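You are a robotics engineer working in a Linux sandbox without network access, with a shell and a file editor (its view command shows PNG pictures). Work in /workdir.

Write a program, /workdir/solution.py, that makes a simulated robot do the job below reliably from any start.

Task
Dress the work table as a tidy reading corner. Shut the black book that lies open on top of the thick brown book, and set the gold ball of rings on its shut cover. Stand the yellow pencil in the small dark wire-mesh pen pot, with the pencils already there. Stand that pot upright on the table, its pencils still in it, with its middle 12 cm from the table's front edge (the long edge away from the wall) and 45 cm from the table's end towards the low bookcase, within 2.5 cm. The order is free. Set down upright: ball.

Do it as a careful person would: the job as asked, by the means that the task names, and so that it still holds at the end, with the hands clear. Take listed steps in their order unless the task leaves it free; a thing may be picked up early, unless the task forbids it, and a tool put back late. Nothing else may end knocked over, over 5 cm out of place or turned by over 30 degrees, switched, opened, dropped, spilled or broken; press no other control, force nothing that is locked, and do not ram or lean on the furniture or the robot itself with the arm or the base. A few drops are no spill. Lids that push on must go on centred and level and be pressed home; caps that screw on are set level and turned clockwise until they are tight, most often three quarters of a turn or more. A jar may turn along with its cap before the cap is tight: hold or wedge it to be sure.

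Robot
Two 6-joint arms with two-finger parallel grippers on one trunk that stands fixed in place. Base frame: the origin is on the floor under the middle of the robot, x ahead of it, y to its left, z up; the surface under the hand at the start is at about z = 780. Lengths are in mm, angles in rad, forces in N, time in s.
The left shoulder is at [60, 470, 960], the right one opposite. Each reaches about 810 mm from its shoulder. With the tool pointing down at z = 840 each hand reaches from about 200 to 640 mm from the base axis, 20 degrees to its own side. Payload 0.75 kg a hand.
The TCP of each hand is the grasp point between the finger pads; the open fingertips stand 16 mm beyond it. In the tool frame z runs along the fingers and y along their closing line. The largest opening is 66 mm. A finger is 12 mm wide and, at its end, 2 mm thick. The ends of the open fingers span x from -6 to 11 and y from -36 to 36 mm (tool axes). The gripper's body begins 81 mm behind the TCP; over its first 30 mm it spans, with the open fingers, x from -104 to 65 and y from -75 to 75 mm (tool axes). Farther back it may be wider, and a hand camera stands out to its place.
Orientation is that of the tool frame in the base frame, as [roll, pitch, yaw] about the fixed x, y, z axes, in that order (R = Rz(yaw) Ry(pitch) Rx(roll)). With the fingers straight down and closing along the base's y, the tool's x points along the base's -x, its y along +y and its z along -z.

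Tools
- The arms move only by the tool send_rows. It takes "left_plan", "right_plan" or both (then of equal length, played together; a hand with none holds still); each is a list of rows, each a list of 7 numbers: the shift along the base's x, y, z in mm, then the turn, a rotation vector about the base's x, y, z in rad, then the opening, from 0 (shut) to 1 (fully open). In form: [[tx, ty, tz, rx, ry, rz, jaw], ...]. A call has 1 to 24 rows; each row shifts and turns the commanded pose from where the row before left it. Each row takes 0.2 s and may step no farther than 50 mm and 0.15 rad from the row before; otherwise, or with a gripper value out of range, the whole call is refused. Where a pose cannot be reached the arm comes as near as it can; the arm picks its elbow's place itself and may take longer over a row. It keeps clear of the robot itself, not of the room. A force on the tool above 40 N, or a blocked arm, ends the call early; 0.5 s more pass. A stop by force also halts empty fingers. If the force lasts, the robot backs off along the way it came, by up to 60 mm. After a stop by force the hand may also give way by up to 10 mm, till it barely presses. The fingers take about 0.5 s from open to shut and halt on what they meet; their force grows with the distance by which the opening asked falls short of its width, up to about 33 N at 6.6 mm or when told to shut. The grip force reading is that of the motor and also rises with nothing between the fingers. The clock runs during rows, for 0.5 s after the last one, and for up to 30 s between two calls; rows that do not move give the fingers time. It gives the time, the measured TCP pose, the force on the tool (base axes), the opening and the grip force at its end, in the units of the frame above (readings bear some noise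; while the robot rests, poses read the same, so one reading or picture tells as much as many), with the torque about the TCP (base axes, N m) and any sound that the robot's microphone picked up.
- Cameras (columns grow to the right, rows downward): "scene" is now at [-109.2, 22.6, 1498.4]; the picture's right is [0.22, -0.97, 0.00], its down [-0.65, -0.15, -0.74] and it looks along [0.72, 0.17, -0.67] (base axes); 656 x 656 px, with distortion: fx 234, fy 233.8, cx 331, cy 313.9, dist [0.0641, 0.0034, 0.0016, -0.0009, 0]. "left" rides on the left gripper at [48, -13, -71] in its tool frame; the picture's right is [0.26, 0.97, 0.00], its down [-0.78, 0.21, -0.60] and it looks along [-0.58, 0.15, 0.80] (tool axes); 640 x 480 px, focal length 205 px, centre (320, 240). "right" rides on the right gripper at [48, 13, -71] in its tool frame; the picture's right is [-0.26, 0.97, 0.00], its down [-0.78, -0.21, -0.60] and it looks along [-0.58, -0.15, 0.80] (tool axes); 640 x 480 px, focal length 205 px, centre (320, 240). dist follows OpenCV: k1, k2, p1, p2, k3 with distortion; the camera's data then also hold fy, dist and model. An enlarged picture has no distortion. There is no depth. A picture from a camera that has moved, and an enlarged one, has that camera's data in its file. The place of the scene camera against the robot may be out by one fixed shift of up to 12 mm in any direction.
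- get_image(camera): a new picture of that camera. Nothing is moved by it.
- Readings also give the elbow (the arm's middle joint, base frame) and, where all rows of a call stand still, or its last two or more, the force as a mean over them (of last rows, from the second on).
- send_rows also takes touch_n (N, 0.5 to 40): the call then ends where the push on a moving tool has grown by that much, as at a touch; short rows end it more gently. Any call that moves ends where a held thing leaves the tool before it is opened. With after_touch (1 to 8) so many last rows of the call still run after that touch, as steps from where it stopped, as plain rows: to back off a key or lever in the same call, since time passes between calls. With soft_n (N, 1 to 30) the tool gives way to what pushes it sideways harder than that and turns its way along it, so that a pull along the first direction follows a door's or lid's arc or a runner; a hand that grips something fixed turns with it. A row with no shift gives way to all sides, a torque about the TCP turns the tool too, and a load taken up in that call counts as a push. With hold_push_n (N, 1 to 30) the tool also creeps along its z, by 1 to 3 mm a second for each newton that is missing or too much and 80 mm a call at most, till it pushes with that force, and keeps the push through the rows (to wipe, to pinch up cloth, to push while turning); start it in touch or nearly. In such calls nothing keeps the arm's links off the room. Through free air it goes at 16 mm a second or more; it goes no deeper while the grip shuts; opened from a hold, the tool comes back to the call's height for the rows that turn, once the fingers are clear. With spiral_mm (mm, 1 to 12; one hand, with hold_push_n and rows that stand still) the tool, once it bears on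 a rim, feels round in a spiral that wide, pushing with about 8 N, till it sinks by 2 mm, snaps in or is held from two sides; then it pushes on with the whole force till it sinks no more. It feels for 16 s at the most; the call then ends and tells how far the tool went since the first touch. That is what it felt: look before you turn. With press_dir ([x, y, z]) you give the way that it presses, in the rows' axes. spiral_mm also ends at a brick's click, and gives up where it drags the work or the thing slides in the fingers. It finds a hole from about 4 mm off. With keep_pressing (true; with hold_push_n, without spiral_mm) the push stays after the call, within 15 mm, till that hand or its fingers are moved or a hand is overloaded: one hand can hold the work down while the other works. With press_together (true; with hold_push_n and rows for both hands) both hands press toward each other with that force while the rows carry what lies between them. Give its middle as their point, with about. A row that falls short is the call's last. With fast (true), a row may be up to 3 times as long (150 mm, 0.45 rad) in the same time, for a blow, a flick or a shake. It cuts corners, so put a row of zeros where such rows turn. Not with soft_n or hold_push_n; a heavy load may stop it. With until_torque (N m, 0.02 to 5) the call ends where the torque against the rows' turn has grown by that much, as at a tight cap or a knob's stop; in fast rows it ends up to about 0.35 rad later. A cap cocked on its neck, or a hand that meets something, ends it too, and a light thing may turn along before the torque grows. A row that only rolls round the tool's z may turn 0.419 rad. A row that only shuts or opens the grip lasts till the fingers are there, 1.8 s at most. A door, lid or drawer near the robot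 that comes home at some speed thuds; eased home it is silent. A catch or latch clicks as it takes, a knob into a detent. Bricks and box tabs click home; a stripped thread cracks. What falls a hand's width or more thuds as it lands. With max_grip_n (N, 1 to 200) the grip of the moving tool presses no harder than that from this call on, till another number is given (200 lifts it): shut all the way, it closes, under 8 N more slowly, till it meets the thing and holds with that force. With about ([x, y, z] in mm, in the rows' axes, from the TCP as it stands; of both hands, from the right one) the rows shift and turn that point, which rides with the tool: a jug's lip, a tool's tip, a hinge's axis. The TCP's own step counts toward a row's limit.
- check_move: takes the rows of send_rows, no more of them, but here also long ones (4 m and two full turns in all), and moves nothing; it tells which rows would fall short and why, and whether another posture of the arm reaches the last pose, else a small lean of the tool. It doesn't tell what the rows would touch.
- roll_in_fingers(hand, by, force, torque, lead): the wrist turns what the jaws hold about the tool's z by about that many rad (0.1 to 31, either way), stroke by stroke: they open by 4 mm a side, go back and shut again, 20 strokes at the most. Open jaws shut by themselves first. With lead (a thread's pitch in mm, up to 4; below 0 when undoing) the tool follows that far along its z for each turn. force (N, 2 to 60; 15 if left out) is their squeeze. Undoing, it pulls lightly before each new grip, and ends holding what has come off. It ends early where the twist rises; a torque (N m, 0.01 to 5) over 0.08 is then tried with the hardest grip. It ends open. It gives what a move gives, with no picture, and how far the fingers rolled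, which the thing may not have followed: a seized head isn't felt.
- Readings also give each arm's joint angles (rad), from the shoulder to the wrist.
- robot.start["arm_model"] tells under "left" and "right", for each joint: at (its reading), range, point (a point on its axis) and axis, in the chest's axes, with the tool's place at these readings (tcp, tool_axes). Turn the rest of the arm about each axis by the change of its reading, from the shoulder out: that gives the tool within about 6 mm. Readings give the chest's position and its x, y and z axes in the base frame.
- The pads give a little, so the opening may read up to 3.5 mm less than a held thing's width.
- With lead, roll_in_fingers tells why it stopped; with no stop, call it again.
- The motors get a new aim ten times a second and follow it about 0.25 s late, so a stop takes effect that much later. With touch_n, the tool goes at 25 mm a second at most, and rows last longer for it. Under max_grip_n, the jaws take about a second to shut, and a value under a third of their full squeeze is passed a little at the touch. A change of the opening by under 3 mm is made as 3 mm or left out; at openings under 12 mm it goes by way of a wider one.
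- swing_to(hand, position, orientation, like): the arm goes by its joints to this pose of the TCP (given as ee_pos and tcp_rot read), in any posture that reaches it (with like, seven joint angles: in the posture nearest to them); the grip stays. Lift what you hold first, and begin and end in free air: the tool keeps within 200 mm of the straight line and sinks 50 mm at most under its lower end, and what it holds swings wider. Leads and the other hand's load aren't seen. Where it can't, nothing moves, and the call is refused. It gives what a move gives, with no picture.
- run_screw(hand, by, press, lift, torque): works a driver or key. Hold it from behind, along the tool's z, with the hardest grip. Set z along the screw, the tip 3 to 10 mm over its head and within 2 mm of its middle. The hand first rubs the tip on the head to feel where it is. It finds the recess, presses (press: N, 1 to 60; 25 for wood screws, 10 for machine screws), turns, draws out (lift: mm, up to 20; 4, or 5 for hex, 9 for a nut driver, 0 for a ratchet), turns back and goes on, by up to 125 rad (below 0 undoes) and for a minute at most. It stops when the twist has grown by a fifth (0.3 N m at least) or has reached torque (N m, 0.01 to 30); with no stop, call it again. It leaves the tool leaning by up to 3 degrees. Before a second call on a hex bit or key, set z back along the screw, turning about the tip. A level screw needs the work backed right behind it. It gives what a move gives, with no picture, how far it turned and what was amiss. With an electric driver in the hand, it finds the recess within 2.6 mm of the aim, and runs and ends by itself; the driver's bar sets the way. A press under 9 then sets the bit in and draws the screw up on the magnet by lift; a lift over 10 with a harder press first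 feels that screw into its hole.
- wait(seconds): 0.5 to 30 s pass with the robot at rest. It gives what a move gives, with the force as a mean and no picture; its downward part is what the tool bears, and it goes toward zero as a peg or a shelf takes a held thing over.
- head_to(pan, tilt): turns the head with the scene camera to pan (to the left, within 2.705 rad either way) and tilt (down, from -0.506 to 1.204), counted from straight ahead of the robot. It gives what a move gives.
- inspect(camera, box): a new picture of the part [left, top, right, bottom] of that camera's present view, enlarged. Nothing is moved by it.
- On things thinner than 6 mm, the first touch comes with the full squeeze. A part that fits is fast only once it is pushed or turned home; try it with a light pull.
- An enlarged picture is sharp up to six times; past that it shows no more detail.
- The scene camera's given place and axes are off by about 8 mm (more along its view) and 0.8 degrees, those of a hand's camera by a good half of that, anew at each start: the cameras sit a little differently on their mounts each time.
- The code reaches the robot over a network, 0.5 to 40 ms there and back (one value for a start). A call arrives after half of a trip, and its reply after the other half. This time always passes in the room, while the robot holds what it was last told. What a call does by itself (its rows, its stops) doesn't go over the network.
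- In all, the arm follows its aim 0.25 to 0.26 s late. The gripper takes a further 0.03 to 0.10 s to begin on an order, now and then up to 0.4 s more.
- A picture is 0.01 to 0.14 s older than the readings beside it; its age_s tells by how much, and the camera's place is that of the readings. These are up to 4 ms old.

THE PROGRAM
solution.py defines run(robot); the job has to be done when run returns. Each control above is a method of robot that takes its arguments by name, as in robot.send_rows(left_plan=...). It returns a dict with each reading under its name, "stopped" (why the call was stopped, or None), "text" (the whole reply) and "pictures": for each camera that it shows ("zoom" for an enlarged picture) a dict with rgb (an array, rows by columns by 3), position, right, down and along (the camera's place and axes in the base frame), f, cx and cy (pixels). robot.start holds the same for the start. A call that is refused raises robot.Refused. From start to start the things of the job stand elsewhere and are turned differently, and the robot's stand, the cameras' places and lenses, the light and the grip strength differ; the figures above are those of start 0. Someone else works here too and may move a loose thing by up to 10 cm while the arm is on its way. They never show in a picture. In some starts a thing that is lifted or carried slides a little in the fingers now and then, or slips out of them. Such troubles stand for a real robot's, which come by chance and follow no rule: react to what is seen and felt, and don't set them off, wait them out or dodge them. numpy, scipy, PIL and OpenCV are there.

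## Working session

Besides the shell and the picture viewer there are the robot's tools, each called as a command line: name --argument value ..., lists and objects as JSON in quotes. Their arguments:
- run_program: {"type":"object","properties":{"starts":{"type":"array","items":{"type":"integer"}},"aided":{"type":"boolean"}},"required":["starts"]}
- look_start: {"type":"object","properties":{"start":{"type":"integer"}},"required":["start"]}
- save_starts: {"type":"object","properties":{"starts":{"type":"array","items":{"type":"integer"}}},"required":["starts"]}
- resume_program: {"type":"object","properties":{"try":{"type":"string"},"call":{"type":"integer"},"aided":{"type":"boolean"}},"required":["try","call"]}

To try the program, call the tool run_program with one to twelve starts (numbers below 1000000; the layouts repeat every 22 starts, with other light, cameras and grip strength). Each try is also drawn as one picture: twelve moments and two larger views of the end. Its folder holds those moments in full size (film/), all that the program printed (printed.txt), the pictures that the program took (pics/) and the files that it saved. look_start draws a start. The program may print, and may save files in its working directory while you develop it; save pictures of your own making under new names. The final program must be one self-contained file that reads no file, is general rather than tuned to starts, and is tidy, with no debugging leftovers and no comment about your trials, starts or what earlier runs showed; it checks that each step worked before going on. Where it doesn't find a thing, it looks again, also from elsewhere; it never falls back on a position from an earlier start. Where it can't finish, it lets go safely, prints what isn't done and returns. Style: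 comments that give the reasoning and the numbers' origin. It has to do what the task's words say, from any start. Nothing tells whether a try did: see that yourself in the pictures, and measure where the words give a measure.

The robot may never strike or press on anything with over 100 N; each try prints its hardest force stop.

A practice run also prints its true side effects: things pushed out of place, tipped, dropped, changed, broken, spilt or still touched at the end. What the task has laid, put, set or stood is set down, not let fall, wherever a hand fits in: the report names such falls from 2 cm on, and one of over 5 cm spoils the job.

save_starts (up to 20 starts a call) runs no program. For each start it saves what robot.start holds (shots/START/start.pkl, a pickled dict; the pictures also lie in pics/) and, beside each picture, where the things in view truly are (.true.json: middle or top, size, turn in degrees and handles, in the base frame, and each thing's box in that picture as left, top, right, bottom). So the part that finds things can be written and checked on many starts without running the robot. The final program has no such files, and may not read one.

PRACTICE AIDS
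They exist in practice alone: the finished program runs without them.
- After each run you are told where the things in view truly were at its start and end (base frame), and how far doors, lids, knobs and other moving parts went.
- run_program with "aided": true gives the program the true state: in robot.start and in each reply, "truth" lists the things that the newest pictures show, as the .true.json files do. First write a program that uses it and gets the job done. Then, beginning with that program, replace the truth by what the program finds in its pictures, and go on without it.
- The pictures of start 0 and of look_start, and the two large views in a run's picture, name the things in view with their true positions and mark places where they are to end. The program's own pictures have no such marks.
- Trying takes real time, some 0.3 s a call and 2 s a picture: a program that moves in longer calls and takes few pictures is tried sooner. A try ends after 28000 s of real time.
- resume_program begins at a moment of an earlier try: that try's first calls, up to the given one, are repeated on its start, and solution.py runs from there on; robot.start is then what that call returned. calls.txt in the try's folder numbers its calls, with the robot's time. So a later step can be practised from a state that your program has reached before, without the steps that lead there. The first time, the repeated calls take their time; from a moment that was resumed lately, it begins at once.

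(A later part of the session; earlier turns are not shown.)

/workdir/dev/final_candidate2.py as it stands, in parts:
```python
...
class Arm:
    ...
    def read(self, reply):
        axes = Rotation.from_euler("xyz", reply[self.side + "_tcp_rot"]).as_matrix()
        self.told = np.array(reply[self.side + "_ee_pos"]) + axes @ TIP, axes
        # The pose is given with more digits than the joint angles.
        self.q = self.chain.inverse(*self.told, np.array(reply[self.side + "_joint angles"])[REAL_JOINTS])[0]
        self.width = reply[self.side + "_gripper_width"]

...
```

run_program --starts '[206,207,208,209,210,211]' --aided false

```text
start 206: the program ran to its end; ended at 371 s after 248 calls; force stops 0; side effects: none; picture: runs/031_start206/film.png
truly, at the start (base frame, mm): pencil middle [604.0, 176.0, 784.0], turned -3.0 degrees; pen pot middle [580.0, 50.0, 829.0], turned -90.0 degrees; cover of marsh and meadowsweet middle [397.0, -151.0, 834.0], turned to 185.0 degrees (shut 0.0, open 185.0); ring ball ornament middle [355.0, -308.0, 828.0], turned -157.0 degrees; book middle [529.0, -151.0, 825.0], turned -90.0 degrees; work table top top [666.0, -100.0, 780.0], turned -90.0 degrees; inner swivel ring middle [355.0, -308.0, 828.0], turned to 0.0 degrees (shut 0.0, open 360.0); middle swivel ring middle [355.0, -308.0, 828.0], turned to 0.0 degrees (shut 0.0, open 360.0); outer swivel ring middle [355.0, -308.0, 828.0], turned to 4.4 degrees (shut 0.0, open 360.0); pages of marsh and meadowsweet middle [527.0, -151.0, 833.0], turned to -0.0 degrees (shut 0.0, open 180.0); cover of the far side of the moor middle [524.0, -150.0, 819.0], turned to -0.0 degrees (shut 0.0, open 185.0); pages of the far side of the moor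 middle [518.0, -150.0, 809.0], turned to -0.0 degrees (shut 0.0, open 180.0); book middle [520.0, -150.0, 790.0], turned -90.0 degrees; pencil middle [570.0, 34.0, 857.0], turned -91.0 degrees
truly, at the end (base frame, mm): pencil middle [350.0, 151.0, 870.0], turned 48.0 degrees; pen pot middle [374.0, 145.0, 829.0], turned -89.0 degrees; cover of marsh and meadowsweet middle [536.0, -159.0, 837.0], turned to -0.0 degrees (shut 0.0, open 185.0); ring ball ornament middle [535.0, -155.0, 887.0], turned -157.0 degrees; book middle [532.0, -159.0, 825.0], turned -88.0 degrees; work table top top [666.0, -100.0, 780.0], turned -90.0 degrees; sponge middle [570.0, -575.0, 796.0]; spray bottle middle [580.0, -725.0, 915.0], turned 110.0 degrees
truly, parts that move: cover of marsh and meadowsweet turns from 0 (shut) to 185 (open) degrees: 185 at the start, -0 to 185 on the way, -0 at the end; inner swivel ring turns from 0 (shut) to 360 (open) degrees: 0 at the start, 0 to 0 on the way, 0 at the end; middle swivel ring turns from 0 (shut) to 360 (open) degrees: 0 at the start, 0 to 0 on the way, 0 at the end; outer swivel ring turns from 0 (shut) to 360 (open) degrees: 4.4 at the start, 4.4 to 4.4 on the way, 4.4 at the end; pages of marsh and meadowsweet turns from 0 (shut) to 180 (open) degrees: -0 at the start, -0 to -0 on the way, -0 at the end; cover of the far side of the moor turns from 0 (shut) to 185 (open) degrees: -0 at the start, -0 to -0 on the way, -0 at the end; pages of the far side of the moor turns from 0 (shut) to 180 (open) degrees: -0 at the start, -0 to -0 on the way, -0 at the end; spray bottle trigger turns from 0 (shut) to 20 (open) degrees: -0 at the start, -0 to -0 on the way, -0 at the end
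Trying to stand the yellow pencil in the pot: the fingers shut on nothing.
The reading corner is dressed.

start 207: the program ran to its end; ended at 379 s after 232 calls; force stops 0; side effects: none; picture: runs/031_start207/film.png
truly, at the start (base frame, mm): pencil middle [587.0, 212.0, 784.0], turned -36.0 degrees; pen pot middle [580.0, 100.0, 829.0], turned -90.0 degrees; cover of marsh and meadowsweet middle [398.0, -101.0, 855.0], turned to 166.8 degrees (shut 0.0, open 185.0); ring ball ornament middle [341.0, -237.0, 829.0], turned 73.0 degrees; book middle [529.0, -101.0, 825.0], turned -90.0 degrees; work table top top [666.0, -50.0, 780.0], turned -90.0 degrees; inner swivel ring middle [341.0, -237.0, 829.0], turned to -0.0 degrees (shut 0.0, open 360.0); outer swivel ring middle [341.0, -237.0, 829.0], turned to -0.0 degrees (shut 0.0, open 360.0); middle swivel ring middle [341.0, -237.0, 829.0], turned to -0.0 degrees (shut 0.0, open 360.0); pages of marsh and meadowsweet middle [527.0, -101.0, 833.0], turned to -0.0 degrees (shut 0.0, open 180.0); cover of the far side of the moor middle [524.0, -100.0, 819.0], turned to -0.0 degrees (shut 0.0, open 185.0); pages of the far side of the moor middle [518.0, -100.0, 809.0], turned to -0.0 degrees (shut 0.0, open 180.0); pencil middle [570.0, 84.0, 857.0], turned -91.0 degrees; pencil middle [583.0, 83.0, 856.0], turned -99.0 degrees
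truly, at the end (base frame, mm): pencil middle [348.0, 188.0, 861.0], turned 35.0 degrees; pen pot middle [371.0, 196.0, 829.0], turned -94.0 degrees; cover of marsh and meadowsweet middle [536.0, -93.0, 837.0], turned to -0.0 degrees (shut 0.0, open 185.0); ring ball ornament middle [534.0, -93.0, 887.0], turned 120.0 degrees; book middle [532.0, -93.0, 825.0], turned -90.0 degrees; work table top top [666.0, -50.0, 780.0], turned -90.0 degrees; spray bottle trigger middle [593.0, -709.0, 1005.0], turned to -0.0 degrees (shut 0.0, open 20.0); spray bottle middle [580.0, -675.0, 915.0], turned 110.0 degrees; pencil middle [365.0, 181.0, 856.0], turned -102.0 degrees; pencil middle [374.0, 179.0, 856.0], turned -104.0 degrees; sponge middle [570.0, -525.0, 796.0]
truly, parts that move: cover of marsh and meadowsweet turns from 0 (shut) to 185 (open) degrees: 166.8 at the start, -0 to 166.8 on the way, -0 at the end; inner swivel ring turns from 0 (shut) to 360 (open) degrees: -0 at the start, -0.1 to -0 on the way, -0.1 at the end; outer swivel ring turns from 0 (shut) to 360 (open) degrees: -0 at the start, -0.1 to -0 on the way, -0.1 at the end; middle swivel ring turns from 0 (shut) to 360 (open) degrees: -0 at the start, -0.1 to -0 on the way, -0.1 at the end; pages of marsh and meadowsweet turns from 0 (shut) to 180 (open) degrees: -0 at the start, -0 to -0 on the way, -0 at the end; cover of the far side of the moor turns from 0 (shut) to 185 (open) degrees: -0 at the start, -0 to -0 on the way, -0 at the end; pages of the far side of the moor turns from 0 (shut) to 180 (open) degrees: -0 at the start, -0 to -0 on the way, -0 at the end; spray bottle trigger turns from 0 (shut) to 20 (open) degrees: -0 at the start, -0 to -0 on the way, -0 at the end
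The reading corner is dressed.

start 208: the program ran to its end; ended at 324 s after 216 calls; force stops 0; side effects: none; picture: runs/031_start208/film.png
truly, at the start (base frame, mm): pencil middle [528.0, 190.0, 784.0], turned -160.0 degrees; pen pot middle [530.0, 50.0, 829.0], turned -90.0 degrees; cover of marsh and meadowsweet middle [347.0, -151.0, 834.0], turned to 185.0 degrees (shut 0.0, open 185.0); ring ball ornament middle [292.0, -332.0, 828.0], turned -54.0 degrees; book middle [479.0, -151.0, 825.0], turned -90.0 degrees; work table top top [616.0, -100.0, 780.0], turned -90.0 degrees; pages of marsh and meadowsweet middle [477.0, -151.0, 833.0], turned to -0.0 degrees (shut 0.0, open 180.0); inner swivel ring middle [292.0, -332.0, 828.0], turned to -0.0 degrees (shut 0.0, open 360.0); middle swivel ring middle [292.0, -332.0, 828.0], turned to -0.0 degrees (shut 0.0, open 360.0); outer swivel ring middle [292.0, -332.0, 828.0], turned to -0.0 degrees (shut 0.0, open 360.0); cover of the far side of the moor middle [474.0, -150.0, 819.0], turned to -0.0 degrees (shut 0.0, open 185.0); pages of the far side of the moor middle [468.0, -150.0, 809.0], turned to -0.0 degrees (shut 0.0, open 180.0); book middle [470.0, -150.0, 790.0], turned -90.0 degrees; pencil middle [520.0, 34.0, 857.0], turned -91.0 degrees; pencil middle [533.0, 33.0, 856.0], turned -99.0 degrees; loan card middle [530.0, -360.0, 781.0], turned -96.0 degrees
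truly, at the end (base frame, mm): pencil middle [312.0, 166.0, 858.0], turned 82.0 degrees; pen pot middle [325.0, 147.0, 829.0], turned -89.0 degrees; cover of marsh and meadowsweet middle [489.0, -163.0, 837.0], turned to -0.0 degrees (shut 0.0, open 185.0); ring ball ornament middle [482.0, -161.0, 887.0], turned -122.0 degrees; book middle [485.0, -164.0, 825.0], turned -87.0 degrees; work table top top [616.0, -100.0, 780.0], turned -90.0 degrees; spray bottle trigger middle [543.0, -759.0, 1005.0], turned to -0.0 degrees (shut 0.0, open 20.0); sponge middle [520.0, -575.0, 796.0]; spray bottle middle [530.0, -725.0, 915.0], turned 110.0 degrees; loan card middle [530.0, -360.0, 781.0], turned -96.0 degrees; rubber stamp middle [605.0, -465.0, 819.0], turned -78.0 degrees; inner swivel ring middle [482.0, -161.0, 887.0], turned to 0.0 degrees (shut 0.0, open 360.0); middle swivel ring middle [482.0, -161.0, 887.0], turned to 0.0 degrees (shut 0.0, open 360.0); outer swivel ring middle [482.0, -161.0, 887.0], turned to 0.0 degrees (shut 0.0, open 360.0)
truly, parts that move: cover of marsh and meadowsweet turns from 0 (shut) to 185 (open) degrees: 185 at the start, -0 to 185 on the way, -0 at the end; pages of marsh and meadowsweet turns from 0 (shut) to 180 (open) degrees: -0 at the start, -0 to -0 on the way, -0 at the end; inner swivel ring turns from 0 (shut) to 360 (open) degrees: -0 at the start, -0 to -0 on the way, 0 at the end; middle swivel ring turns from 0 (shut) to 360 (open) degrees: -0 at the start, -0 to -0 on the way, 0 at the end; outer swivel ring turns from 0 (shut) to 360 (open) degrees: -0 at the start, -0 to -0 on the way, 0 at the end; cover of the far side of the moor turns from 0 (shut) to 185 (open) degrees: -0 at the start, -0 to -0 on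 the way, -0 at the end; pages of the far side of the moor turns from 0 (shut) to 180 (open) degrees: -0 at the start, -0 to -0 on the way, -0 at the end; spray bottle trigger turns from 0 (shut) to 20 (open) degrees: -0 at the start, -0 to -0 on the way, -0 at the end
The reading corner is dressed.

start 209: the program ran to its end; ended at 325 s after 216 calls; force stops 0; side effects: none; picture: runs/031_start209/film.png
truly, at the start (base frame, mm): pencil middle [548.0, 130.0, 784.0], turned -90.0 degrees; pen pot middle [530.0, 0.0, 829.0], turned -90.0 degrees; cover of marsh and meadowsweet middle [350.0, -201.0, 862.0], turned to 161.2 degrees (shut 0.0, open 185.0); ring ball ornament middle [297.0, -242.0, 829.0], turned 111.0 degrees; book middle [479.0, -201.0, 825.0], turned -90.0 degrees; work table top top [616.0, -150.0, 780.0], turned -90.0 degrees; outer swivel ring middle [297.0, -242.0, 829.0], turned to -0.0 degrees (shut 0.0, open 360.0); inner swivel ring middle [297.0, -242.0, 829.0], turned to -0.0 degrees (shut 0.0, open 360.0); middle swivel ring middle [297.0, -242.0, 829.0], turned to -0.0 degrees (shut 0.0, open 360.0); pages of marsh and meadowsweet middle [477.0, -201.0, 833.0], turned to -0.0 degrees (shut 0.0, open 180.0); cover of the far side of the moor middle [474.0, -200.0, 819.0], turned to -0.0 degrees (shut 0.0, open 185.0); pages of the far side of the moor middle [468.0, -200.0, 809.0], turned to -0.0 degrees (shut 0.0, open 180.0); book middle [470.0, -200.0, 790.0], turned -90.0 degrees; pencil middle [520.0, -16.0, 857.0], turned -91.0 degrees; pencil middle [533.0, -17.0, 856.0], turned -99.0 degrees; loan card middle [530.0, -410.0, 781.0], turned -96.0 degrees
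truly, at the end (base frame, mm): pencil middle [307.0, 82.0, 858.0], turned 102.0 degrees; pen pot middle [322.0, 100.0, 829.0], turned -89.0 degrees; cover of marsh and meadowsweet middle [484.0, -198.0, 837.0], turned to -0.0 degrees (shut 0.0, open 185.0); ring ball ornament middle [480.0, -198.0, 887.0], turned 112.0 degrees; book middle [480.0, -198.0, 825.0], turned -91.0 degrees; work table top top [616.0, -150.0, 780.0], turned -90.0 degrees; sponge middle [520.0, -625.0, 796.0]; loan card middle [530.0, -410.0, 781.0], turned -96.0 degrees; inner swivel ring middle [480.0, -198.0, 887.0], turned to -0.0 degrees (shut 0.0, open 360.0); outer swivel ring middle [480.0, -198.0, 887.0], turned to -0.0 degrees (shut 0.0, open 360.0); middle swivel ring middle [480.0, -198.0, 887.0], turned to -0.0 degrees (shut 0.0, open 360.0); rubber stamp middle [605.0, -515.0, 819.0], turned -78.0 degrees; spray bottle middle [530.0, -775.0, 915.0], turned 110.0 degrees; pages of marsh and meadowsweet middle [478.0, -198.0, 833.0], turned to -0.0 degrees (shut 0.0, open 180.0); embosser lever middle [715.0, -515.0, 916.0], turned to -0.0 degrees (shut 0.0, open 34.0); cover of the far side of the moor middle [474.0, -200.0, 819.0], turned to -0.0 degrees (shut 0.0, open 185.0)
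truly, parts that move: cover of marsh and meadowsweet turns from 0 (shut) to 185 (open) degrees: 161.2 at the start, -0 to 161.2 on the way, -0 at the end; outer swivel ring turns from 0 (shut) to 360 (open) degrees: -0 at the start, -0 to -0 on the way, -0 at the end; inner swivel ring turns from 0 (shut) to 360 (open) degrees: -0 at the start, -0 to -0 on the way, -0 at the end; middle swivel ring turns from 0 (shut) to 360 (open) degrees: -0 at the start, -0 to -0 on the way, -0 at the end; pages of marsh and meadowsweet turns from 0 (shut) to 180 (open) degrees: -0 at the start, -0 to -0 on the way, -0 at the end; cover of the far side of the moor turns from 0 (shut) to 185 (open) degrees: -0 at the start, -0 to -0 on the way, -0 at the end; pages of the far side of the moor turns from 0 (shut) to 180 (open) degrees: -0 at the start, -0 to -0 on the way, -0 at the end; cover of mending old books turns from 0 (shut) to 185 (open) degrees: -0 at the start, -0 to -0 on the way, -0 at the end
The reading corner is dressed.

start 210: the program ran to its end; ended at 347 s after 231 calls; force stops 0; side effects: none; picture: runs/031_start210/film.png
truly, at the start (base frame, mm): pencil middle [548.0, 130.0, 784.0], turned -90.0 degrees; pen pot middle [530.0, 0.0, 829.0], turned -90.0 degrees; cover of marsh and meadowsweet middle [346.0, -199.0, 834.0], turned to 185.0 degrees (shut 0.0, open 185.0); ring ball ornament middle [317.0, -394.0, 829.0], turned -48.0 degrees; book middle [479.0, -200.0, 825.0], turned -91.0 degrees; work table top top [616.0, -150.0, 780.0], turned -90.0 degrees; pages of marsh and meadowsweet middle [477.0, -200.0, 833.0], turned to -0.0 degrees (shut 0.0, open 180.0); cover of the far side of the moor middle [474.0,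 -200.0, 819.0], turned to -0.0 degrees (shut 0.0, open 185.0); outer swivel ring middle [317.0, -394.0, 829.0], turned to -0.0 degrees (shut 0.0, open 360.0); middle swivel ring middle [317.0, -394.0, 829.0], turned to 0.0 degrees (shut 0.0, open 360.0); inner swivel ring middle [317.0, -394.0, 829.0], turned to -0.0 degrees (shut 0.0, open 360.0); pages of the far side of the moor middle [468.0, -200.0, 809.0], turned to -0.0 degrees (shut 0.0, open 180.0); book middle [470.0, -200.0, 790.0], turned -90.0 degrees; pencil middle [520.0, -16.0, 857.0], turned -91.0 degrees; pencil middle [533.0, -17.0, 856.0], turned -99.0 degrees; loan card middle [530.0, -410.0, 781.0], turned -96.0 degrees
truly, at the end (base frame, mm): pencil middle [305.0, 89.0, 856.0], turned 78.0 degrees; pen pot middle [319.0, 101.0, 829.0], turned -93.0 degrees; cover of marsh and meadowsweet middle [488.0, -212.0, 837.0], turned to -0.0 degrees (shut 0.0, open 185.0); ring ball ornament middle [483.0, -209.0, 887.0], turned -101.0 degrees; book middle [484.0, -213.0, 825.0], turned -88.0 degrees; work table top top [616.0, -150.0, 780.0], turned -90.0 degrees; sponge middle [520.0, -625.0, 796.0]; spray bottle middle [530.0, -775.0, 915.0], turned 110.0 degrees; loan card middle [530.0, -410.0, 781.0], turned -96.0 degrees; outer swivel ring middle [483.0, -209.0, 887.0], turned to 0.0 degrees (shut 0.0, open 360.0); middle swivel ring middle [483.0, -209.0, 887.0], turned to 0.0 degrees (shut 0.0, open 360.0); inner swivel ring middle [483.0, -209.0, 887.0], turned to 0.0 degrees (shut 0.0, open 360.0); rubber stamp middle [605.0, -515.0, 819.0], turned -78.0 degrees
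truly, parts that move: cover of marsh and meadowsweet turns from 0 (shut) to 185 (open) degrees: 185 at the start, -0 to 185 on the way, -0 at the end; pages of marsh and meadowsweet turns from 0 (shut) to 180 (open) degrees: -0 at the start, -0 to -0 on the way, -0 at the end; cover of the far side of the moor turns from 0 (shut) to 185 (open) degrees: -0 at the start, -0 to -0 on the way, -0 at the end; outer swivel ring turns from 0 (shut) to 360 (open) degrees: -0 at the start, -0 to -0 on the way, 0 at the end; middle swivel ring turns from 0 (shut) to 360 (open) degrees: 0 at the start, 0 to 0 on the way, 0 at the end; inner swivel ring turns from 0 (shut) to 360 (open) degrees: -0 at the start, -0 to -0 on the way, 0 at the end; pages of the far side of the moor turns from 0 (shut) to 180 (open) degrees: -0 at the start, -0 to -0 on the way, -0 at the end; lamp shade turns from 0 (shut) to 55 (open) degrees: -0 at the start, -0 to -0 on the way, -0 at the end
The reading corner is dressed.

start 211: the program ran to its end; ended at 373 s after 256 calls; force stops 0; side effects: none; picture: runs/031_start211/film.png
truly, at the start (base frame, mm): pencil middle [553.0, 169.0, 784.0], turned -33.0 degrees; pen pot middle [530.0, 50.0, 829.0], turned -90.0 degrees; cover of marsh and meadowsweet middle [352.0, -152.0, 865.0], turned to 158.0 degrees (shut 0.0, open 185.0); ring ball ornament middle [310.0, -200.0, 828.0], turned 10.0 degrees; book middle [479.0, -151.0, 825.0], turned -90.0 degrees; work table top top [616.0, -100.0, 780.0], turned -90.0 degrees; outer swivel ring middle [310.0, -200.0, 828.0], turned to -0.0 degrees (shut 0.0, open 360.0); middle swivel ring middle [310.0, -200.0, 828.0], turned to -0.0 degrees (shut 0.0, open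 360.0); inner swivel ring middle [310.0, -200.0, 828.0], turned to -0.0 degrees (shut 0.0, open 360.0); pages of marsh and meadowsweet middle [477.0, -151.0, 833.0], turned to -0.0 degrees (shut 0.0, open 180.0); cover of the far side of the moor middle [474.0, -150.0, 819.0], turned to -0.0 degrees (shut 0.0, open 185.0); pages of the far side of the moor middle [468.0, -150.0, 809.0], turned to -0.0 degrees (shut 0.0, open 180.0); book middle [470.0, -150.0, 790.0], turned -90.0 degrees; pencil middle [520.0, 34.0, 857.0], turned -91.0 degrees; pencil middle [533.0, 33.0, 856.0], turned -99.0 degrees
truly, at the end (base frame, mm): pencil middle [300.0, 133.0, 859.0], turned 90.0 degrees; pen pot middle [319.0, 148.0, 829.0], turned -94.0 degrees; cover of marsh and meadowsweet middle [486.0, -146.0, 837.0], turned to -0.0 degrees (shut 0.0, open 185.0); ring ball ornament middle [480.0, -147.0, 887.0], turned 34.0 degrees; book middle [482.0, -146.0, 825.0], turned -91.0 degrees; work table top top [616.0, -100.0, 780.0], turned -90.0 degrees; spray bottle trigger middle [542.0, -760.0, 1005.0], turned to -0.0 degrees (shut 0.0, open 20.0); sponge middle [520.0, -575.0, 796.0]; spray bottle middle [530.0, -725.0, 915.0], turned 110.0 degrees; loan card middle [530.0, -360.0, 781.0], turned -96.0 degrees; rubber stamp middle [605.0, -465.0, 819.0], turned -78.0 degrees; pencil middle [309.0, 133.0, 856.0], turned -95.0 degrees; pencil middle [322.0, 131.0, 856.0], turned -103.0 degrees
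truly, parts that move: cover of marsh and meadowsweet turns from 0 (shut) to 185 (open) degrees: 158 at the start, -0 to 158 on the way, -0 at the end; outer swivel ring turns from 0 (shut) to 360 (open) degrees: -0 at the start, -0 to -0 on the way, -0 at the end; middle swivel ring turns from 0 (shut) to 360 (open) degrees: -0 at the start, -0 to -0 on the way, -0 at the end; inner swivel ring turns from 0 (shut) to 360 (open) degrees: -0 at the start, -0 to -0 on the way, -0 at the end; pages of marsh and meadowsweet turns from 0 (shut) to 180 (open) degrees: -0 at the start, -0 to -0 on the way, -0 at the end; cover of the far side of the moor turns from 0 (shut) to 185 (open) degrees: -0 at the start, -0 to -0 on the way, -0 at the end; pages of the far side of the moor turns from 0 (shut) to 180 (open) degrees: -0 at the start, -0 to -0 on the way, -0 at the end; spray bottle trigger turns from 0 (shut) to 20 (open) degrees: -0 at the start, -0 to -0 on the way, -0 at the end
Trying to stand the yellow pencil in the pot: the fingers shut on nothing.
The reading corner is dressed.
```

run_program --starts '[212,213,214,215,216,217]' --aided false

```text
start 212: the program ran to its end; ended at 364 s after 227 calls; force stops 0; side effects: none; picture: runs/032_start212/film.png
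truly, at the start (base frame, mm): pencil middle [546.0, 173.0, 784.0], turned -39.0 degrees; pen pot middle [530.0, 50.0, 829.0], turned -90.0 degrees; cover of marsh and meadowsweet middle [347.0, -151.0, 834.0], turned to 185.0 degrees (shut 0.0, open 185.0); ring ball ornament middle [326.0, -316.0, 828.0], turned -26.0 degrees; book middle [479.0, -151.0, 825.0], turned -90.0 degrees; work table top top [616.0, -100.0, 780.0], turned -90.0 degrees; pencil middle [520.0, 34.0, 857.0], turned -91.0 degrees; middle swivel ring middle [326.0, -316.0, 828.0], turned to -0.0 degrees (shut 0.0, open 360.0); inner swivel ring middle [326.0, -316.0, 828.0], turned to -0.0 degrees (shut 0.0, open 360.0); outer swivel ring middle [326.0, -316.0, 828.0], turned to -0.0 degrees (shut 0.0, open 360.0); pencil middle [533.0, 33.0, 856.0], turned -99.0 degrees; pages of marsh and meadowsweet middle [477.0, -151.0, 833.0], turned to -0.0 degrees (shut 0.0, open 180.0); cover of the far side of the moor middle [474.0, -150.0, 819.0], turned to -0.0 degrees (shut 0.0, open 185.0); pages of the far side of the moor middle [468.0, -150.0, 809.0], turned to -0.0 degrees (shut 0.0, open 180.0); book middle [470.0, -150.0, 790.0], turned -90.0 degrees; loan card middle [530.0, -360.0, 781.0], turned -96.0 degrees
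truly, at the end (base frame, mm): pencil middle [302.0, 132.0, 859.0], turned 95.0 degrees; pen pot middle [321.0, 148.0, 829.0], turned -93.0 degrees; cover of marsh and meadowsweet middle [490.0, -165.0, 837.0], turned to -0.0 degrees (shut 0.0, open 185.0); ring ball ornament middle [484.0, -165.0, 887.0], turned -26.0 degrees; book middle [486.0, -165.0, 825.0], turned -87.0 degrees; work table top top [616.0, -100.0, 780.0], turned -90.0 degrees; spray bottle trigger middle [543.0, -759.0, 1005.0], turned to -0.0 degrees (shut 0.0, open 20.0); sponge middle [520.0, -575.0, 796.0]; spray bottle middle [530.0, -725.0, 915.0], turned 110.0 degrees; loan card middle [530.0, -360.0, 781.0], turned -96.0 degrees; rubber stamp middle [605.0, -465.0, 819.0], turned -78.0 degrees
truly, parts that move: cover of marsh and meadowsweet turns from 0 (shut) to 185 (open) degrees: 185 at the start, -0 to 185 on the way, -0 at the end; middle swivel ring turns from 0 (shut) to 360 (open) degrees: -0 at the start, -0 to -0 on the way, 0 at the end; inner swivel ring turns from 0 (shut) to 360 (open) degrees: -0 at the start, -0 to -0 on the way, 0 at the end; outer swivel ring turns from 0 (shut) to 360 (open) degrees: -0 at the start, -0 to -0 on the way, 0 at the end; pages of marsh and meadowsweet turns from 0 (shut) to 180 (open) degrees: -0 at the start, -0 to -0 on the way, -0 at the end; cover of the far side of the moor turns from 0 (shut) to 185 (open) degrees: -0 at the start, -0 to -0 on the way, -0 at the end; pages of the far side of the moor turns from 0 (shut) to 180 (open) degrees: -0 at the start, -0 to -0 on the way, -0 at the end; lamp shade turns from 0 (shut) to 55 (open) degrees: -0 at the start, -0 to -0 on the way, -0 at the end
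Trying to set the ball on the book: the right arm can't reach [ 513. -148.  962.].
The reading corner is dressed.

start 213: the program ran to its end; ended at 311 s after 215 calls; force stops 0; side effects: none; picture: runs/032_start213/film.png
truly, at the start (base frame, mm): pencil middle [540.0, 188.0, 784.0], turned 180.0 degrees; pen pot middle [530.0, 50.0, 829.0], turned -90.0 degrees; cover of marsh and meadowsweet middle [350.0, -152.0, 859.0], turned to 163.2 degrees (shut 0.0, open 185.0); ring ball ornament middle [280.0, -246.0, 828.0], turned 68.0 degrees; book middle [479.0, -151.0, 825.0], turned -90.0 degrees; work table top top [616.0, -100.0, 780.0], turned -90.0 degrees; outer swivel ring middle [280.0, -246.0, 828.0], turned to -0.0 degrees (shut 0.0, open 360.0); middle swivel ring middle [280.0, -246.0, 828.0], turned to -0.0 degrees (shut 0.0, open 360.0); inner swivel ring middle [280.0, -246.0, 828.0], turned to -0.0 degrees (shut 0.0, open 360.0); pages of marsh and meadowsweet middle [477.0, -151.0, 833.0], turned to -0.0 degrees (shut 0.0, open 180.0); cover of the far side of the moor middle [474.0, -150.0, 819.0], turned to -0.0 degrees (shut 0.0, open 185.0); pages of the far side of the moor middle [468.0, -150.0, 809.0], turned to -0.0 degrees (shut 0.0, open 180.0); book middle [470.0, -150.0, 790.0], turned -90.0 degrees; pencil middle [520.0, 34.0, 857.0], turned -91.0 degrees; pencil middle [533.0, 33.0, 856.0], turned -99.0 degrees; loan card middle [530.0, -360.0, 781.0], turned -96.0 degrees
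truly, at the end (base frame, mm): pencil middle [300.0, 143.0, 870.0], turned -30.0 degrees; pen pot middle [326.0, 141.0, 829.0], turned -83.0 degrees; cover of marsh and meadowsweet middle [486.0, -145.0, 837.0], turned to -0.0 degrees (shut 0.0, open 185.0); ring ball ornament middle [481.0, -145.0, 887.0], turned 69.0 degrees; book middle [482.0, -145.0, 825.0], turned -91.0 degrees; work table top top [616.0, -100.0, 780.0], turned -90.0 degrees; spray bottle trigger middle [542.0, -760.0, 1005.0], turned to -0.0 degrees (shut 0.0, open 20.0); sponge middle [520.0, -575.0, 796.0]; spray bottle middle [530.0, -725.0, 915.0], turned 110.0 degrees; loan card middle [530.0, -360.0, 781.0], turned -96.0 degrees; rubber stamp middle [605.0, -465.0, 819.0], turned -78.0 degrees
truly, parts that move: cover of marsh and meadowsweet turns from 0 (shut) to 185 (open) degrees: 163.2 at the start, -0 to 163.2 on the way, -0 at the end; outer swivel ring turns from 0 (shut) to 360 (open) degrees: -0 at the start, -0 to -0 on the way, 0 at the end; middle swivel ring turns from 0 (shut) to 360 (open) degrees: -0 at the start, -0 to -0 on the way, 0 at the end; inner swivel ring turns from 0 (shut) to 360 (open) degrees: -0 at the start, -0 to -0 on the way, 0 at the end; pages of marsh and meadowsweet turns from 0 (shut) to 180 (open) degrees: -0 at the start, -0 to -0 on the way, -0 at the end; cover of the far side of the moor turns from 0 (shut) to 185 (open) degrees: -0 at the start, -0 to -0 on the way, -0 at the end; pages of the far side of the moor turns from 0 (shut) to 180 (open) degrees: -0 at the start, -0 to -0 on the way, -0 at the end; embosser lever turns from 0 (shut) to 34 (open) degrees: -0 at the start, -0 to -0 on the way, -0 at the end
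The reading corner is dressed.

start 214: the program ran to its end; ended at 364 s after 229 calls; force stops 0; side effects: none; picture: runs/032_start214/film.png
truly, at the start (base frame, mm): pencil middle [597.0, 190.0, 785.0], turned 71.0 degrees; pen pot middle [580.0, 50.0, 829.0], turned -90.0 degrees; cover of marsh and meadowsweet middle [400.0, -152.0, 859.0], turned to 163.3 degrees (shut 0.0, open 185.0); ring ball ornament middle [332.0, -92.0, 828.0], turned -65.0 degrees; book middle [529.0, -151.0, 825.0], turned -90.0 degrees; work table top top [666.0, -100.0, 780.0], turned -90.0 degrees; outer swivel ring middle [332.0, -92.0, 828.0], turned to -0.0 degrees (shut 0.0, open 360.0); inner swivel ring middle [332.0, -92.0, 828.0], turned to -0.0 degrees (shut 0.0, open 360.0); middle swivel ring middle [332.0, -92.0, 828.0], turned to -0.0 degrees (shut 0.0, open 360.0); pages of marsh and meadowsweet middle [527.0, -151.0, 833.0], turned to -0.0 degrees (shut 0.0, open 180.0); cover of the far side of the moor middle [524.0, -150.0, 819.0], turned to -0.0 degrees (shut 0.0, open 185.0); pages of the far side of the moor middle [518.0, -150.0, 809.0], turned to -0.0 degrees (shut 0.0, open 180.0); book middle [520.0, -150.0, 790.0], turned -90.0 degrees; pencil middle [570.0, 34.0, 857.0], turned -91.0 degrees; pencil middle [583.0, 33.0, 856.0], turned -99.0 degrees
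truly, at the end (base frame, mm): pencil middle [371.0, 167.0, 857.0], turned 51.0 degrees; pen pot middle [371.0, 147.0, 829.0], turned -81.0 degrees; cover of marsh and meadowsweet middle [535.0, -146.0, 837.0], turned to -0.0 degrees (shut 0.0, open 185.0); ring ball ornament middle [527.0, -143.0, 887.0], turned -133.0 degrees; book middle [532.0, -146.0, 825.0], turned -91.0 degrees; work table top top [666.0, -100.0, 780.0], turned -90.0 degrees; spray bottle trigger middle [592.0, -760.0, 1005.0], turned to -0.0 degrees (shut 0.0, open 20.0); sponge middle [570.0, -575.0, 796.0]; spray bottle middle [580.0, -725.0, 915.0], turned 110.0 degrees
truly, parts that move: cover of marsh and meadowsweet turns from 0 (shut) to 185 (open) degrees: 163.3 at the start, -0 to 163.3 on the way, -0 at the end; outer swivel ring turns from 0 (shut) to 360 (open) degrees: -0 at the start, -0 to -0 on the way, -0 at the end; inner swivel ring turns from 0 (shut) to 360 (open) degrees: -0 at the start, -0 to -0 on the way, -0 at the end; middle swivel ring turns from 0 (shut) to 360 (open) degrees: -0 at the start, -0 to -0 on the way, -0 at the end; pages of marsh and meadowsweet turns from 0 (shut) to 180 (open) degrees: -0 at the start, -0 to -0 on the way, -0 at the end; cover of the far side of the moor turns from 0 (shut) to 185 (open) degrees: -0 at the start, -0 to -0 on the way, -0 at the end; pages of the far side of the moor turns from 0 (shut) to 180 (open) degrees: -0 at the start, -0 to -0 on the way, -0 at the end; spray bottle trigger turns from 0 (shut) to 20 (open) degrees: -0 at the start, -0 to -0 on the way, -0 at the end
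The reading corner is dressed.

start 215: the program ran to its end; ended at 345 s after 225 calls; force stops 0; side effects: none; picture: runs/032_start215/film.png
truly, at the start (base frame, mm): pencil middle [541.0, 243.0, 784.0], turned -68.0 degrees; pen pot middle [530.0, 100.0, 829.0], turned -90.0 degrees; cover of marsh and meadowsweet middle [349.0, -101.0, 858.0], turned to 164.1 degrees (shut 0.0, open 185.0); ring ball ornament middle [272.0, -195.0, 828.0], turned 15.0 degrees; book middle [479.0, -101.0, 825.0], turned -90.0 degrees; work table top top [616.0, -50.0, 780.0], turned -90.0 degrees; outer swivel ring middle [272.0, -195.0, 828.0], turned to -0.0 degrees (shut 0.0, open 360.0); inner swivel ring middle [272.0, -195.0, 828.0], turned to -0.0 degrees (shut 0.0, open 360.0); middle swivel ring middle [272.0, -195.0, 828.0], turned to -0.0 degrees (shut 0.0, open 360.0); pages of marsh and meadowsweet middle [477.0, -101.0, 833.0], turned to -0.0 degrees (shut 0.0, open 180.0); cover of the far side of the moor middle [474.0, -100.0, 819.0], turned to -0.0 degrees (shut 0.0, open 185.0); pages of the far side of the moor middle [468.0, -100.0, 809.0], turned to -0.0 degrees (shut 0.0, open 180.0); book middle [470.0, -100.0, 790.0], turned -90.0 degrees; pencil middle [520.0, 84.0, 857.0], turned -91.0 degrees; pencil middle [533.0, 83.0, 856.0], turned -99.0 degrees; loan card middle [530.0, -310.0, 781.0], turned -96.0 degrees
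truly, at the end (base frame, mm): pencil middle [308.0, 180.0, 858.0], turned 94.0 degrees; pen pot middle [323.0, 196.0, 829.0], turned -90.0 degrees; cover of marsh and meadowsweet middle [486.0, -94.0, 837.0], turned to -0.0 degrees (shut 0.0, open 185.0); ring ball ornament middle [483.0, -93.0, 887.0], turned 62.0 degrees; book middle [482.0, -94.0, 825.0], turned -92.0 degrees; work table top top [616.0, -50.0, 780.0], turned -90.0 degrees; spray bottle middle [530.0, -675.0, 915.0], turned 110.0 degrees; sponge middle [520.0, -525.0, 796.0]; pencil middle [316.0, 180.0, 856.0], turned -89.0 degrees; pencil middle [329.0, 180.0, 856.0], turned -96.0 degrees
truly, parts that move: cover of marsh and meadowsweet turns from 0 (shut) to 185 (open) degrees: 164.1 at the start, -0 to 164.1 on the way, -0 at the end; outer swivel ring turns from 0 (shut) to 360 (open) degrees: -0 at the start, -0 to -0 on the way, 0 at the end; inner swivel ring turns from 0 (shut) to 360 (open) degrees: -0 at the start, -0 to -0 on the way, -0 at the end; middle swivel ring turns from 0 (shut) to 360 (open) degrees: -0 at the start, -0 to -0 on the way, -0 at the end; pages of marsh and meadowsweet turns from 0 (shut) to 180 (open) degrees: -0 at the start, -0 to -0 on the way, -0 at the end; cover of the far side of the moor turns from 0 (shut) to 185 (open) degrees: -0 at the start, -0 to -0 on the way, -0 at the end; pages of the far side of the moor turns from 0 (shut) to 180 (open) degrees: -0 at the start, -0 to -0 on the way, -0 at the end; embosser lever turns from 0 (shut) to 34 (open) degrees: -0 at the start, -0 to -0 on the way, -0 at the end
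The reading corner is dressed.

start 216: the program ran to its end; ended at 414 s after 268 calls; force stops 0; side effects: none; picture: runs/032_start216/film.png
truly, at the start (base frame, mm): pencil middle [539.0, 138.0, 784.0], turned -173.0 degrees; pen pot middle [530.0, 0.0, 829.0], turned -90.0 degrees; cover of marsh and meadowsweet middle [350.0, -201.0, 862.0], turned to 161.3 degrees (shut 0.0, open 185.0); ring ball ornament middle [294.0, -226.0, 828.0], turned 83.0 degrees; book middle [479.0, -201.0, 825.0], turned -90.0 degrees; work table top top [616.0, -150.0, 780.0], turned -90.0 degrees; inner swivel ring middle [294.0, -226.0, 828.0], turned to -0.0 degrees (shut 0.0, open 360.0); outer swivel ring middle [294.0, -226.0, 828.0], turned to -0.0 degrees (shut 0.0, open 360.0); middle swivel ring middle [294.0, -226.0, 828.0], turned to -0.0 degrees (shut 0.0, open 360.0); pages of marsh and meadowsweet middle [477.0, -201.0, 833.0], turned to -0.0 degrees (shut 0.0, open 180.0); cover of the far side of the moor middle [474.0, -200.0, 819.0], turned to -0.0 degrees (shut 0.0, open 185.0); pages of the far side of the moor middle [468.0, -200.0, 809.0], turned to -0.0 degrees (shut 0.0, open 180.0); book middle [470.0, -200.0, 790.0], turned -90.0 degrees; pencil middle [520.0, -16.0, 857.0], turned -91.0 degrees; pencil middle [533.0, -17.0, 856.0], turned -99.0 degrees; loan card middle [530.0, -410.0, 781.0], turned -96.0 degrees
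truly, at the end (base frame, mm): pencil middle [339.0, 81.0, 859.0], turned 61.0 degrees; pen pot middle [330.0, 103.0, 829.0], turned -80.0 degrees; cover of marsh and meadowsweet middle [484.0, -197.0, 837.0], turned to -0.0 degrees (shut 0.0, open 185.0); ring ball ornament middle [480.0, -196.0, 887.0], turned 82.0 degrees; book middle [480.0, -197.0, 825.0], turned -91.0 degrees; work table top top [616.0, -150.0, 780.0], turned -90.0 degrees; spray bottle trigger middle [543.0, -809.0, 1005.0], turned to -0.0 degrees (shut 0.0, open 20.0); sponge middle [520.0, -625.0, 796.0]; loan card middle [530.0, -410.0, 781.0], turned -96.0 degrees; inner swivel ring middle [480.0, -196.0, 887.0], turned to -0.0 degrees (shut 0.0, open 360.0); outer swivel ring middle [480.0, -196.0, 887.0], turned to -0.0 degrees (shut 0.0, open 360.0); middle swivel ring middle [480.0, -196.0, 887.0], turned to -0.0 degrees (shut 0.0, open 360.0); spray bottle middle [530.0, -775.0, 915.0], turned 110.0 degrees; rubber stamp middle [605.0, -515.0, 819.0], turned -78.0 degrees; pages of marsh and meadowsweet middle [478.0, -197.0, 833.0], turned to -0.0 degrees (shut 0.0, open 180.0)
truly, parts that move: cover of marsh and meadowsweet turns from 0 (shut) to 185 (open) degrees: 161.3 at the start, -0 to 161.3 on the way, -0 at the end; inner swivel ring turns from 0 (shut) to 360 (open) degrees: -0 at the start, -0 to -0 on the way, -0 at the end; outer swivel ring turns from 0 (shut) to 360 (open) degrees: -0 at the start, -0 to -0 on the way, -0 at the end; middle swivel ring turns from 0 (shut) to 360 (open) degrees: -0 at the start, -0 to -0 on the way, -0 at the end; pages of marsh and meadowsweet turns from 0 (shut) to 180 (open) degrees: -0 at the start, -0 to -0 on the way, -0 at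 the end; cover of the far side of the moor turns from 0 (shut) to 185 (open) degrees: -0 at the start, -0 to -0 on the way, -0 at the end; pages of the far side of the moor turns from 0 (shut) to 180 (open) degrees: -0 at the start, -0 to -0 on the way, -0 at the end; spray bottle trigger turns from 0 (shut) to 20 (open) degrees: -0 at the start, -0 to -0 on the way, -0 at the end
Trying to stand the yellow pencil in the pot: no arm has a clear way to the pot's mouth.
The reading corner is dressed.

start 217: the program ran to its end; ended at 444 s after 295 calls; force stops 0; side effects: none; picture: runs/032_start217/film.png
truly, at the start (base frame, mm): pencil middle [605.0, 223.0, 784.0], turned 22.0 degrees; pen pot middle [580.0, 100.0, 829.0], turned -90.0 degrees; cover of marsh and meadowsweet middle [397.0, -100.0, 834.0], turned to 185.0 degrees (shut 0.0, open 185.0); ring ball ornament middle [355.0, -290.0, 813.0], turned -54.0 degrees; book middle [530.0, -101.0, 825.0], turned -90.0 degrees; work table top top [666.0, -50.0, 780.0], turned -90.0 degrees; middle swivel ring middle [355.0, -290.0, 813.0], turned to -56.2 degrees (shut 0.0, open 360.0); inner swivel ring middle [355.0, -290.0, 813.0], turned to -2.6 degrees (shut 0.0, open 360.0); outer swivel ring middle [355.0, -290.0, 813.0], turned to -24.5 degrees (shut 0.0, open 360.0); pages of marsh and meadowsweet middle [528.0, -101.0, 833.0], turned to -0.0 degrees (shut 0.0, open 180.0); cover of the far side of the moor middle [524.0, -100.0, 819.0], turned to -0.0 degrees (shut 0.0, open 185.0); pages of the far side of the moor middle [518.0, -100.0, 809.0], turned to -0.0 degrees (shut 0.0, open 180.0); pencil middle [570.0, 84.0, 857.0], turned -91.0 degrees
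truly, at the end (base frame, mm): pencil middle [358.0, 212.0, 856.0], turned -92.0 degrees; pen pot middle [371.0, 196.0, 829.0], turned -70.0 degrees; cover of marsh and meadowsweet middle [535.0, -109.0, 837.0], turned to -0.0 degrees (shut 0.0, open 185.0); ring ball ornament middle [529.0, -108.0, 887.0], turned -123.0 degrees; book middle [531.0, -110.0, 825.0], turned -88.0 degrees; work table top top [666.0, -50.0, 780.0], turned -90.0 degrees; spray bottle trigger middle [592.0, -710.0, 1005.0], turned to -0.0 degrees (shut 0.0, open 20.0); spray bottle middle [580.0, -675.0, 915.0], turned 110.0 degrees; sponge middle [570.0, -525.0, 796.0]; pencil middle [368.0, 179.0, 856.0], turned -77.0 degrees; pencil middle [377.0, 181.0, 856.0], turned -79.0 degrees
truly, parts that move: cover of marsh and meadowsweet turns from 0 (shut) to 185 (open) degrees: 185 at the start, -0 to 185 on the way, -0 at the end; middle swivel ring turns from 0 (shut) to 360 (open) degrees: -56.2 at the start, -59.2 to -56.2 on the way, -59.2 at the end; inner swivel ring turns from 0 (shut) to 360 (open) degrees: -2.6 at the start, -2.6 to -2.6 on the way, -2.6 at the end; outer swivel ring turns from 0 (shut) to 360 (open) degrees: -24.5 at the start, -27.4 to -24.5 on the way, -27.4 at the end; pages of marsh and meadowsweet turns from 0 (shut) to 180 (open) degrees: -0 at the start, -0 to -0 on the way, -0 at the end; cover of the far side of the moor turns from 0 (shut) to 185 (open) degrees: -0 at the start, -0 to -0 on the way, -0 at the end; pages of the far side of the moor turns from 0 (shut) to 180 (open) degrees: -0 at the start, -0 to -0 on the way, -0 at the end; spray bottle trigger turns from 0 (shut) to 20 (open) degrees: -0 at the start, -0 to -0 on the way, -0 at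 the end
Trying to stand the yellow pencil in the pot: the fingers shut on nothing.
The reading corner is dressed.
```

```bash
cd /workdir && for s in 206 211; do ls runs/031_start$s/pics/*.png | xargs -n1 basename | sed 's/.png//' | awk -F_ '$1>125 && $1<215' | tr '\n' ' '; echo; done
```

```text
128_left 139_zoom 140_zoom 141_zoom 142_zoom 143_zoom 144_zoom 145_zoom 150_left 153_left 154_zoom 170_zoom 171_zoom 172_zoom 173_zoom 174_zoom 175_zoom 176_zoom 181_left 184_left 185_zoom 200_left 201_zoom 205_left 207_zoom 214_zoom 
132_zoom 133_zoom 134_zoom 135_zoom 136_zoom 137_zoom 138_zoom 143_left 146_left 147_zoom 168_zoom 169_zoom 170_zoom 171_zoom 172_zoom 173_zoom 174_zoom 178_left 182_left 183_zoom 203_left 204_zoom 207_left 212_zoom 
```

```bash
cd /workdir && cat > dev/r9.py <<'E'
import sys,glob,os,cv2,numpy as np
def sheet(d,a,b,n=6,w=260,only=None):
    ims=[]
    for f in sorted(glob.glob(f'/workdir/runs/{d}/pics/*.png')):
        k=int(os.path.basename(f)[:3])
        if a<=k<b and (only is None or k in only):
            im=cv2.resize(cv2.imread(f),(w,w*3//4),interpolation=cv2.INTER_AREA); cv2.putText(im,d[-3:]+' '+os.path.basename(f)[:-4],(3,16),0,.5,(0,0,255),2); ims.append(im)
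    ims+=[ims[0]*0]*(-len(ims)%n)
    return np.vstack([np.hstack(ims[i:i+n]) for i in range(0,len(ims),n)])
E
python - <<'E'
exec(open('/workdir/dev/r9.py').read())
cv2.imwrite('/workdir/pics/a.png',np.vstack([sheet('031_start206',0,999,w=300,n=5,only=(145,153,154,176,185)),sheet('031_start211',0,999,w=300,n=5,only=(138,146,147,174,183))]))
cv2.imwrite('/workdir/pics/b.png',sheet('032_start216',135,240))
cv2.imwrite('/workdir/pics/c.png',sheet('032_start212',180,300))
cv2.imwrite('/workdir/pics/d.png',sheet('032_start217',135,260))
E
```

```text
(no output)
```

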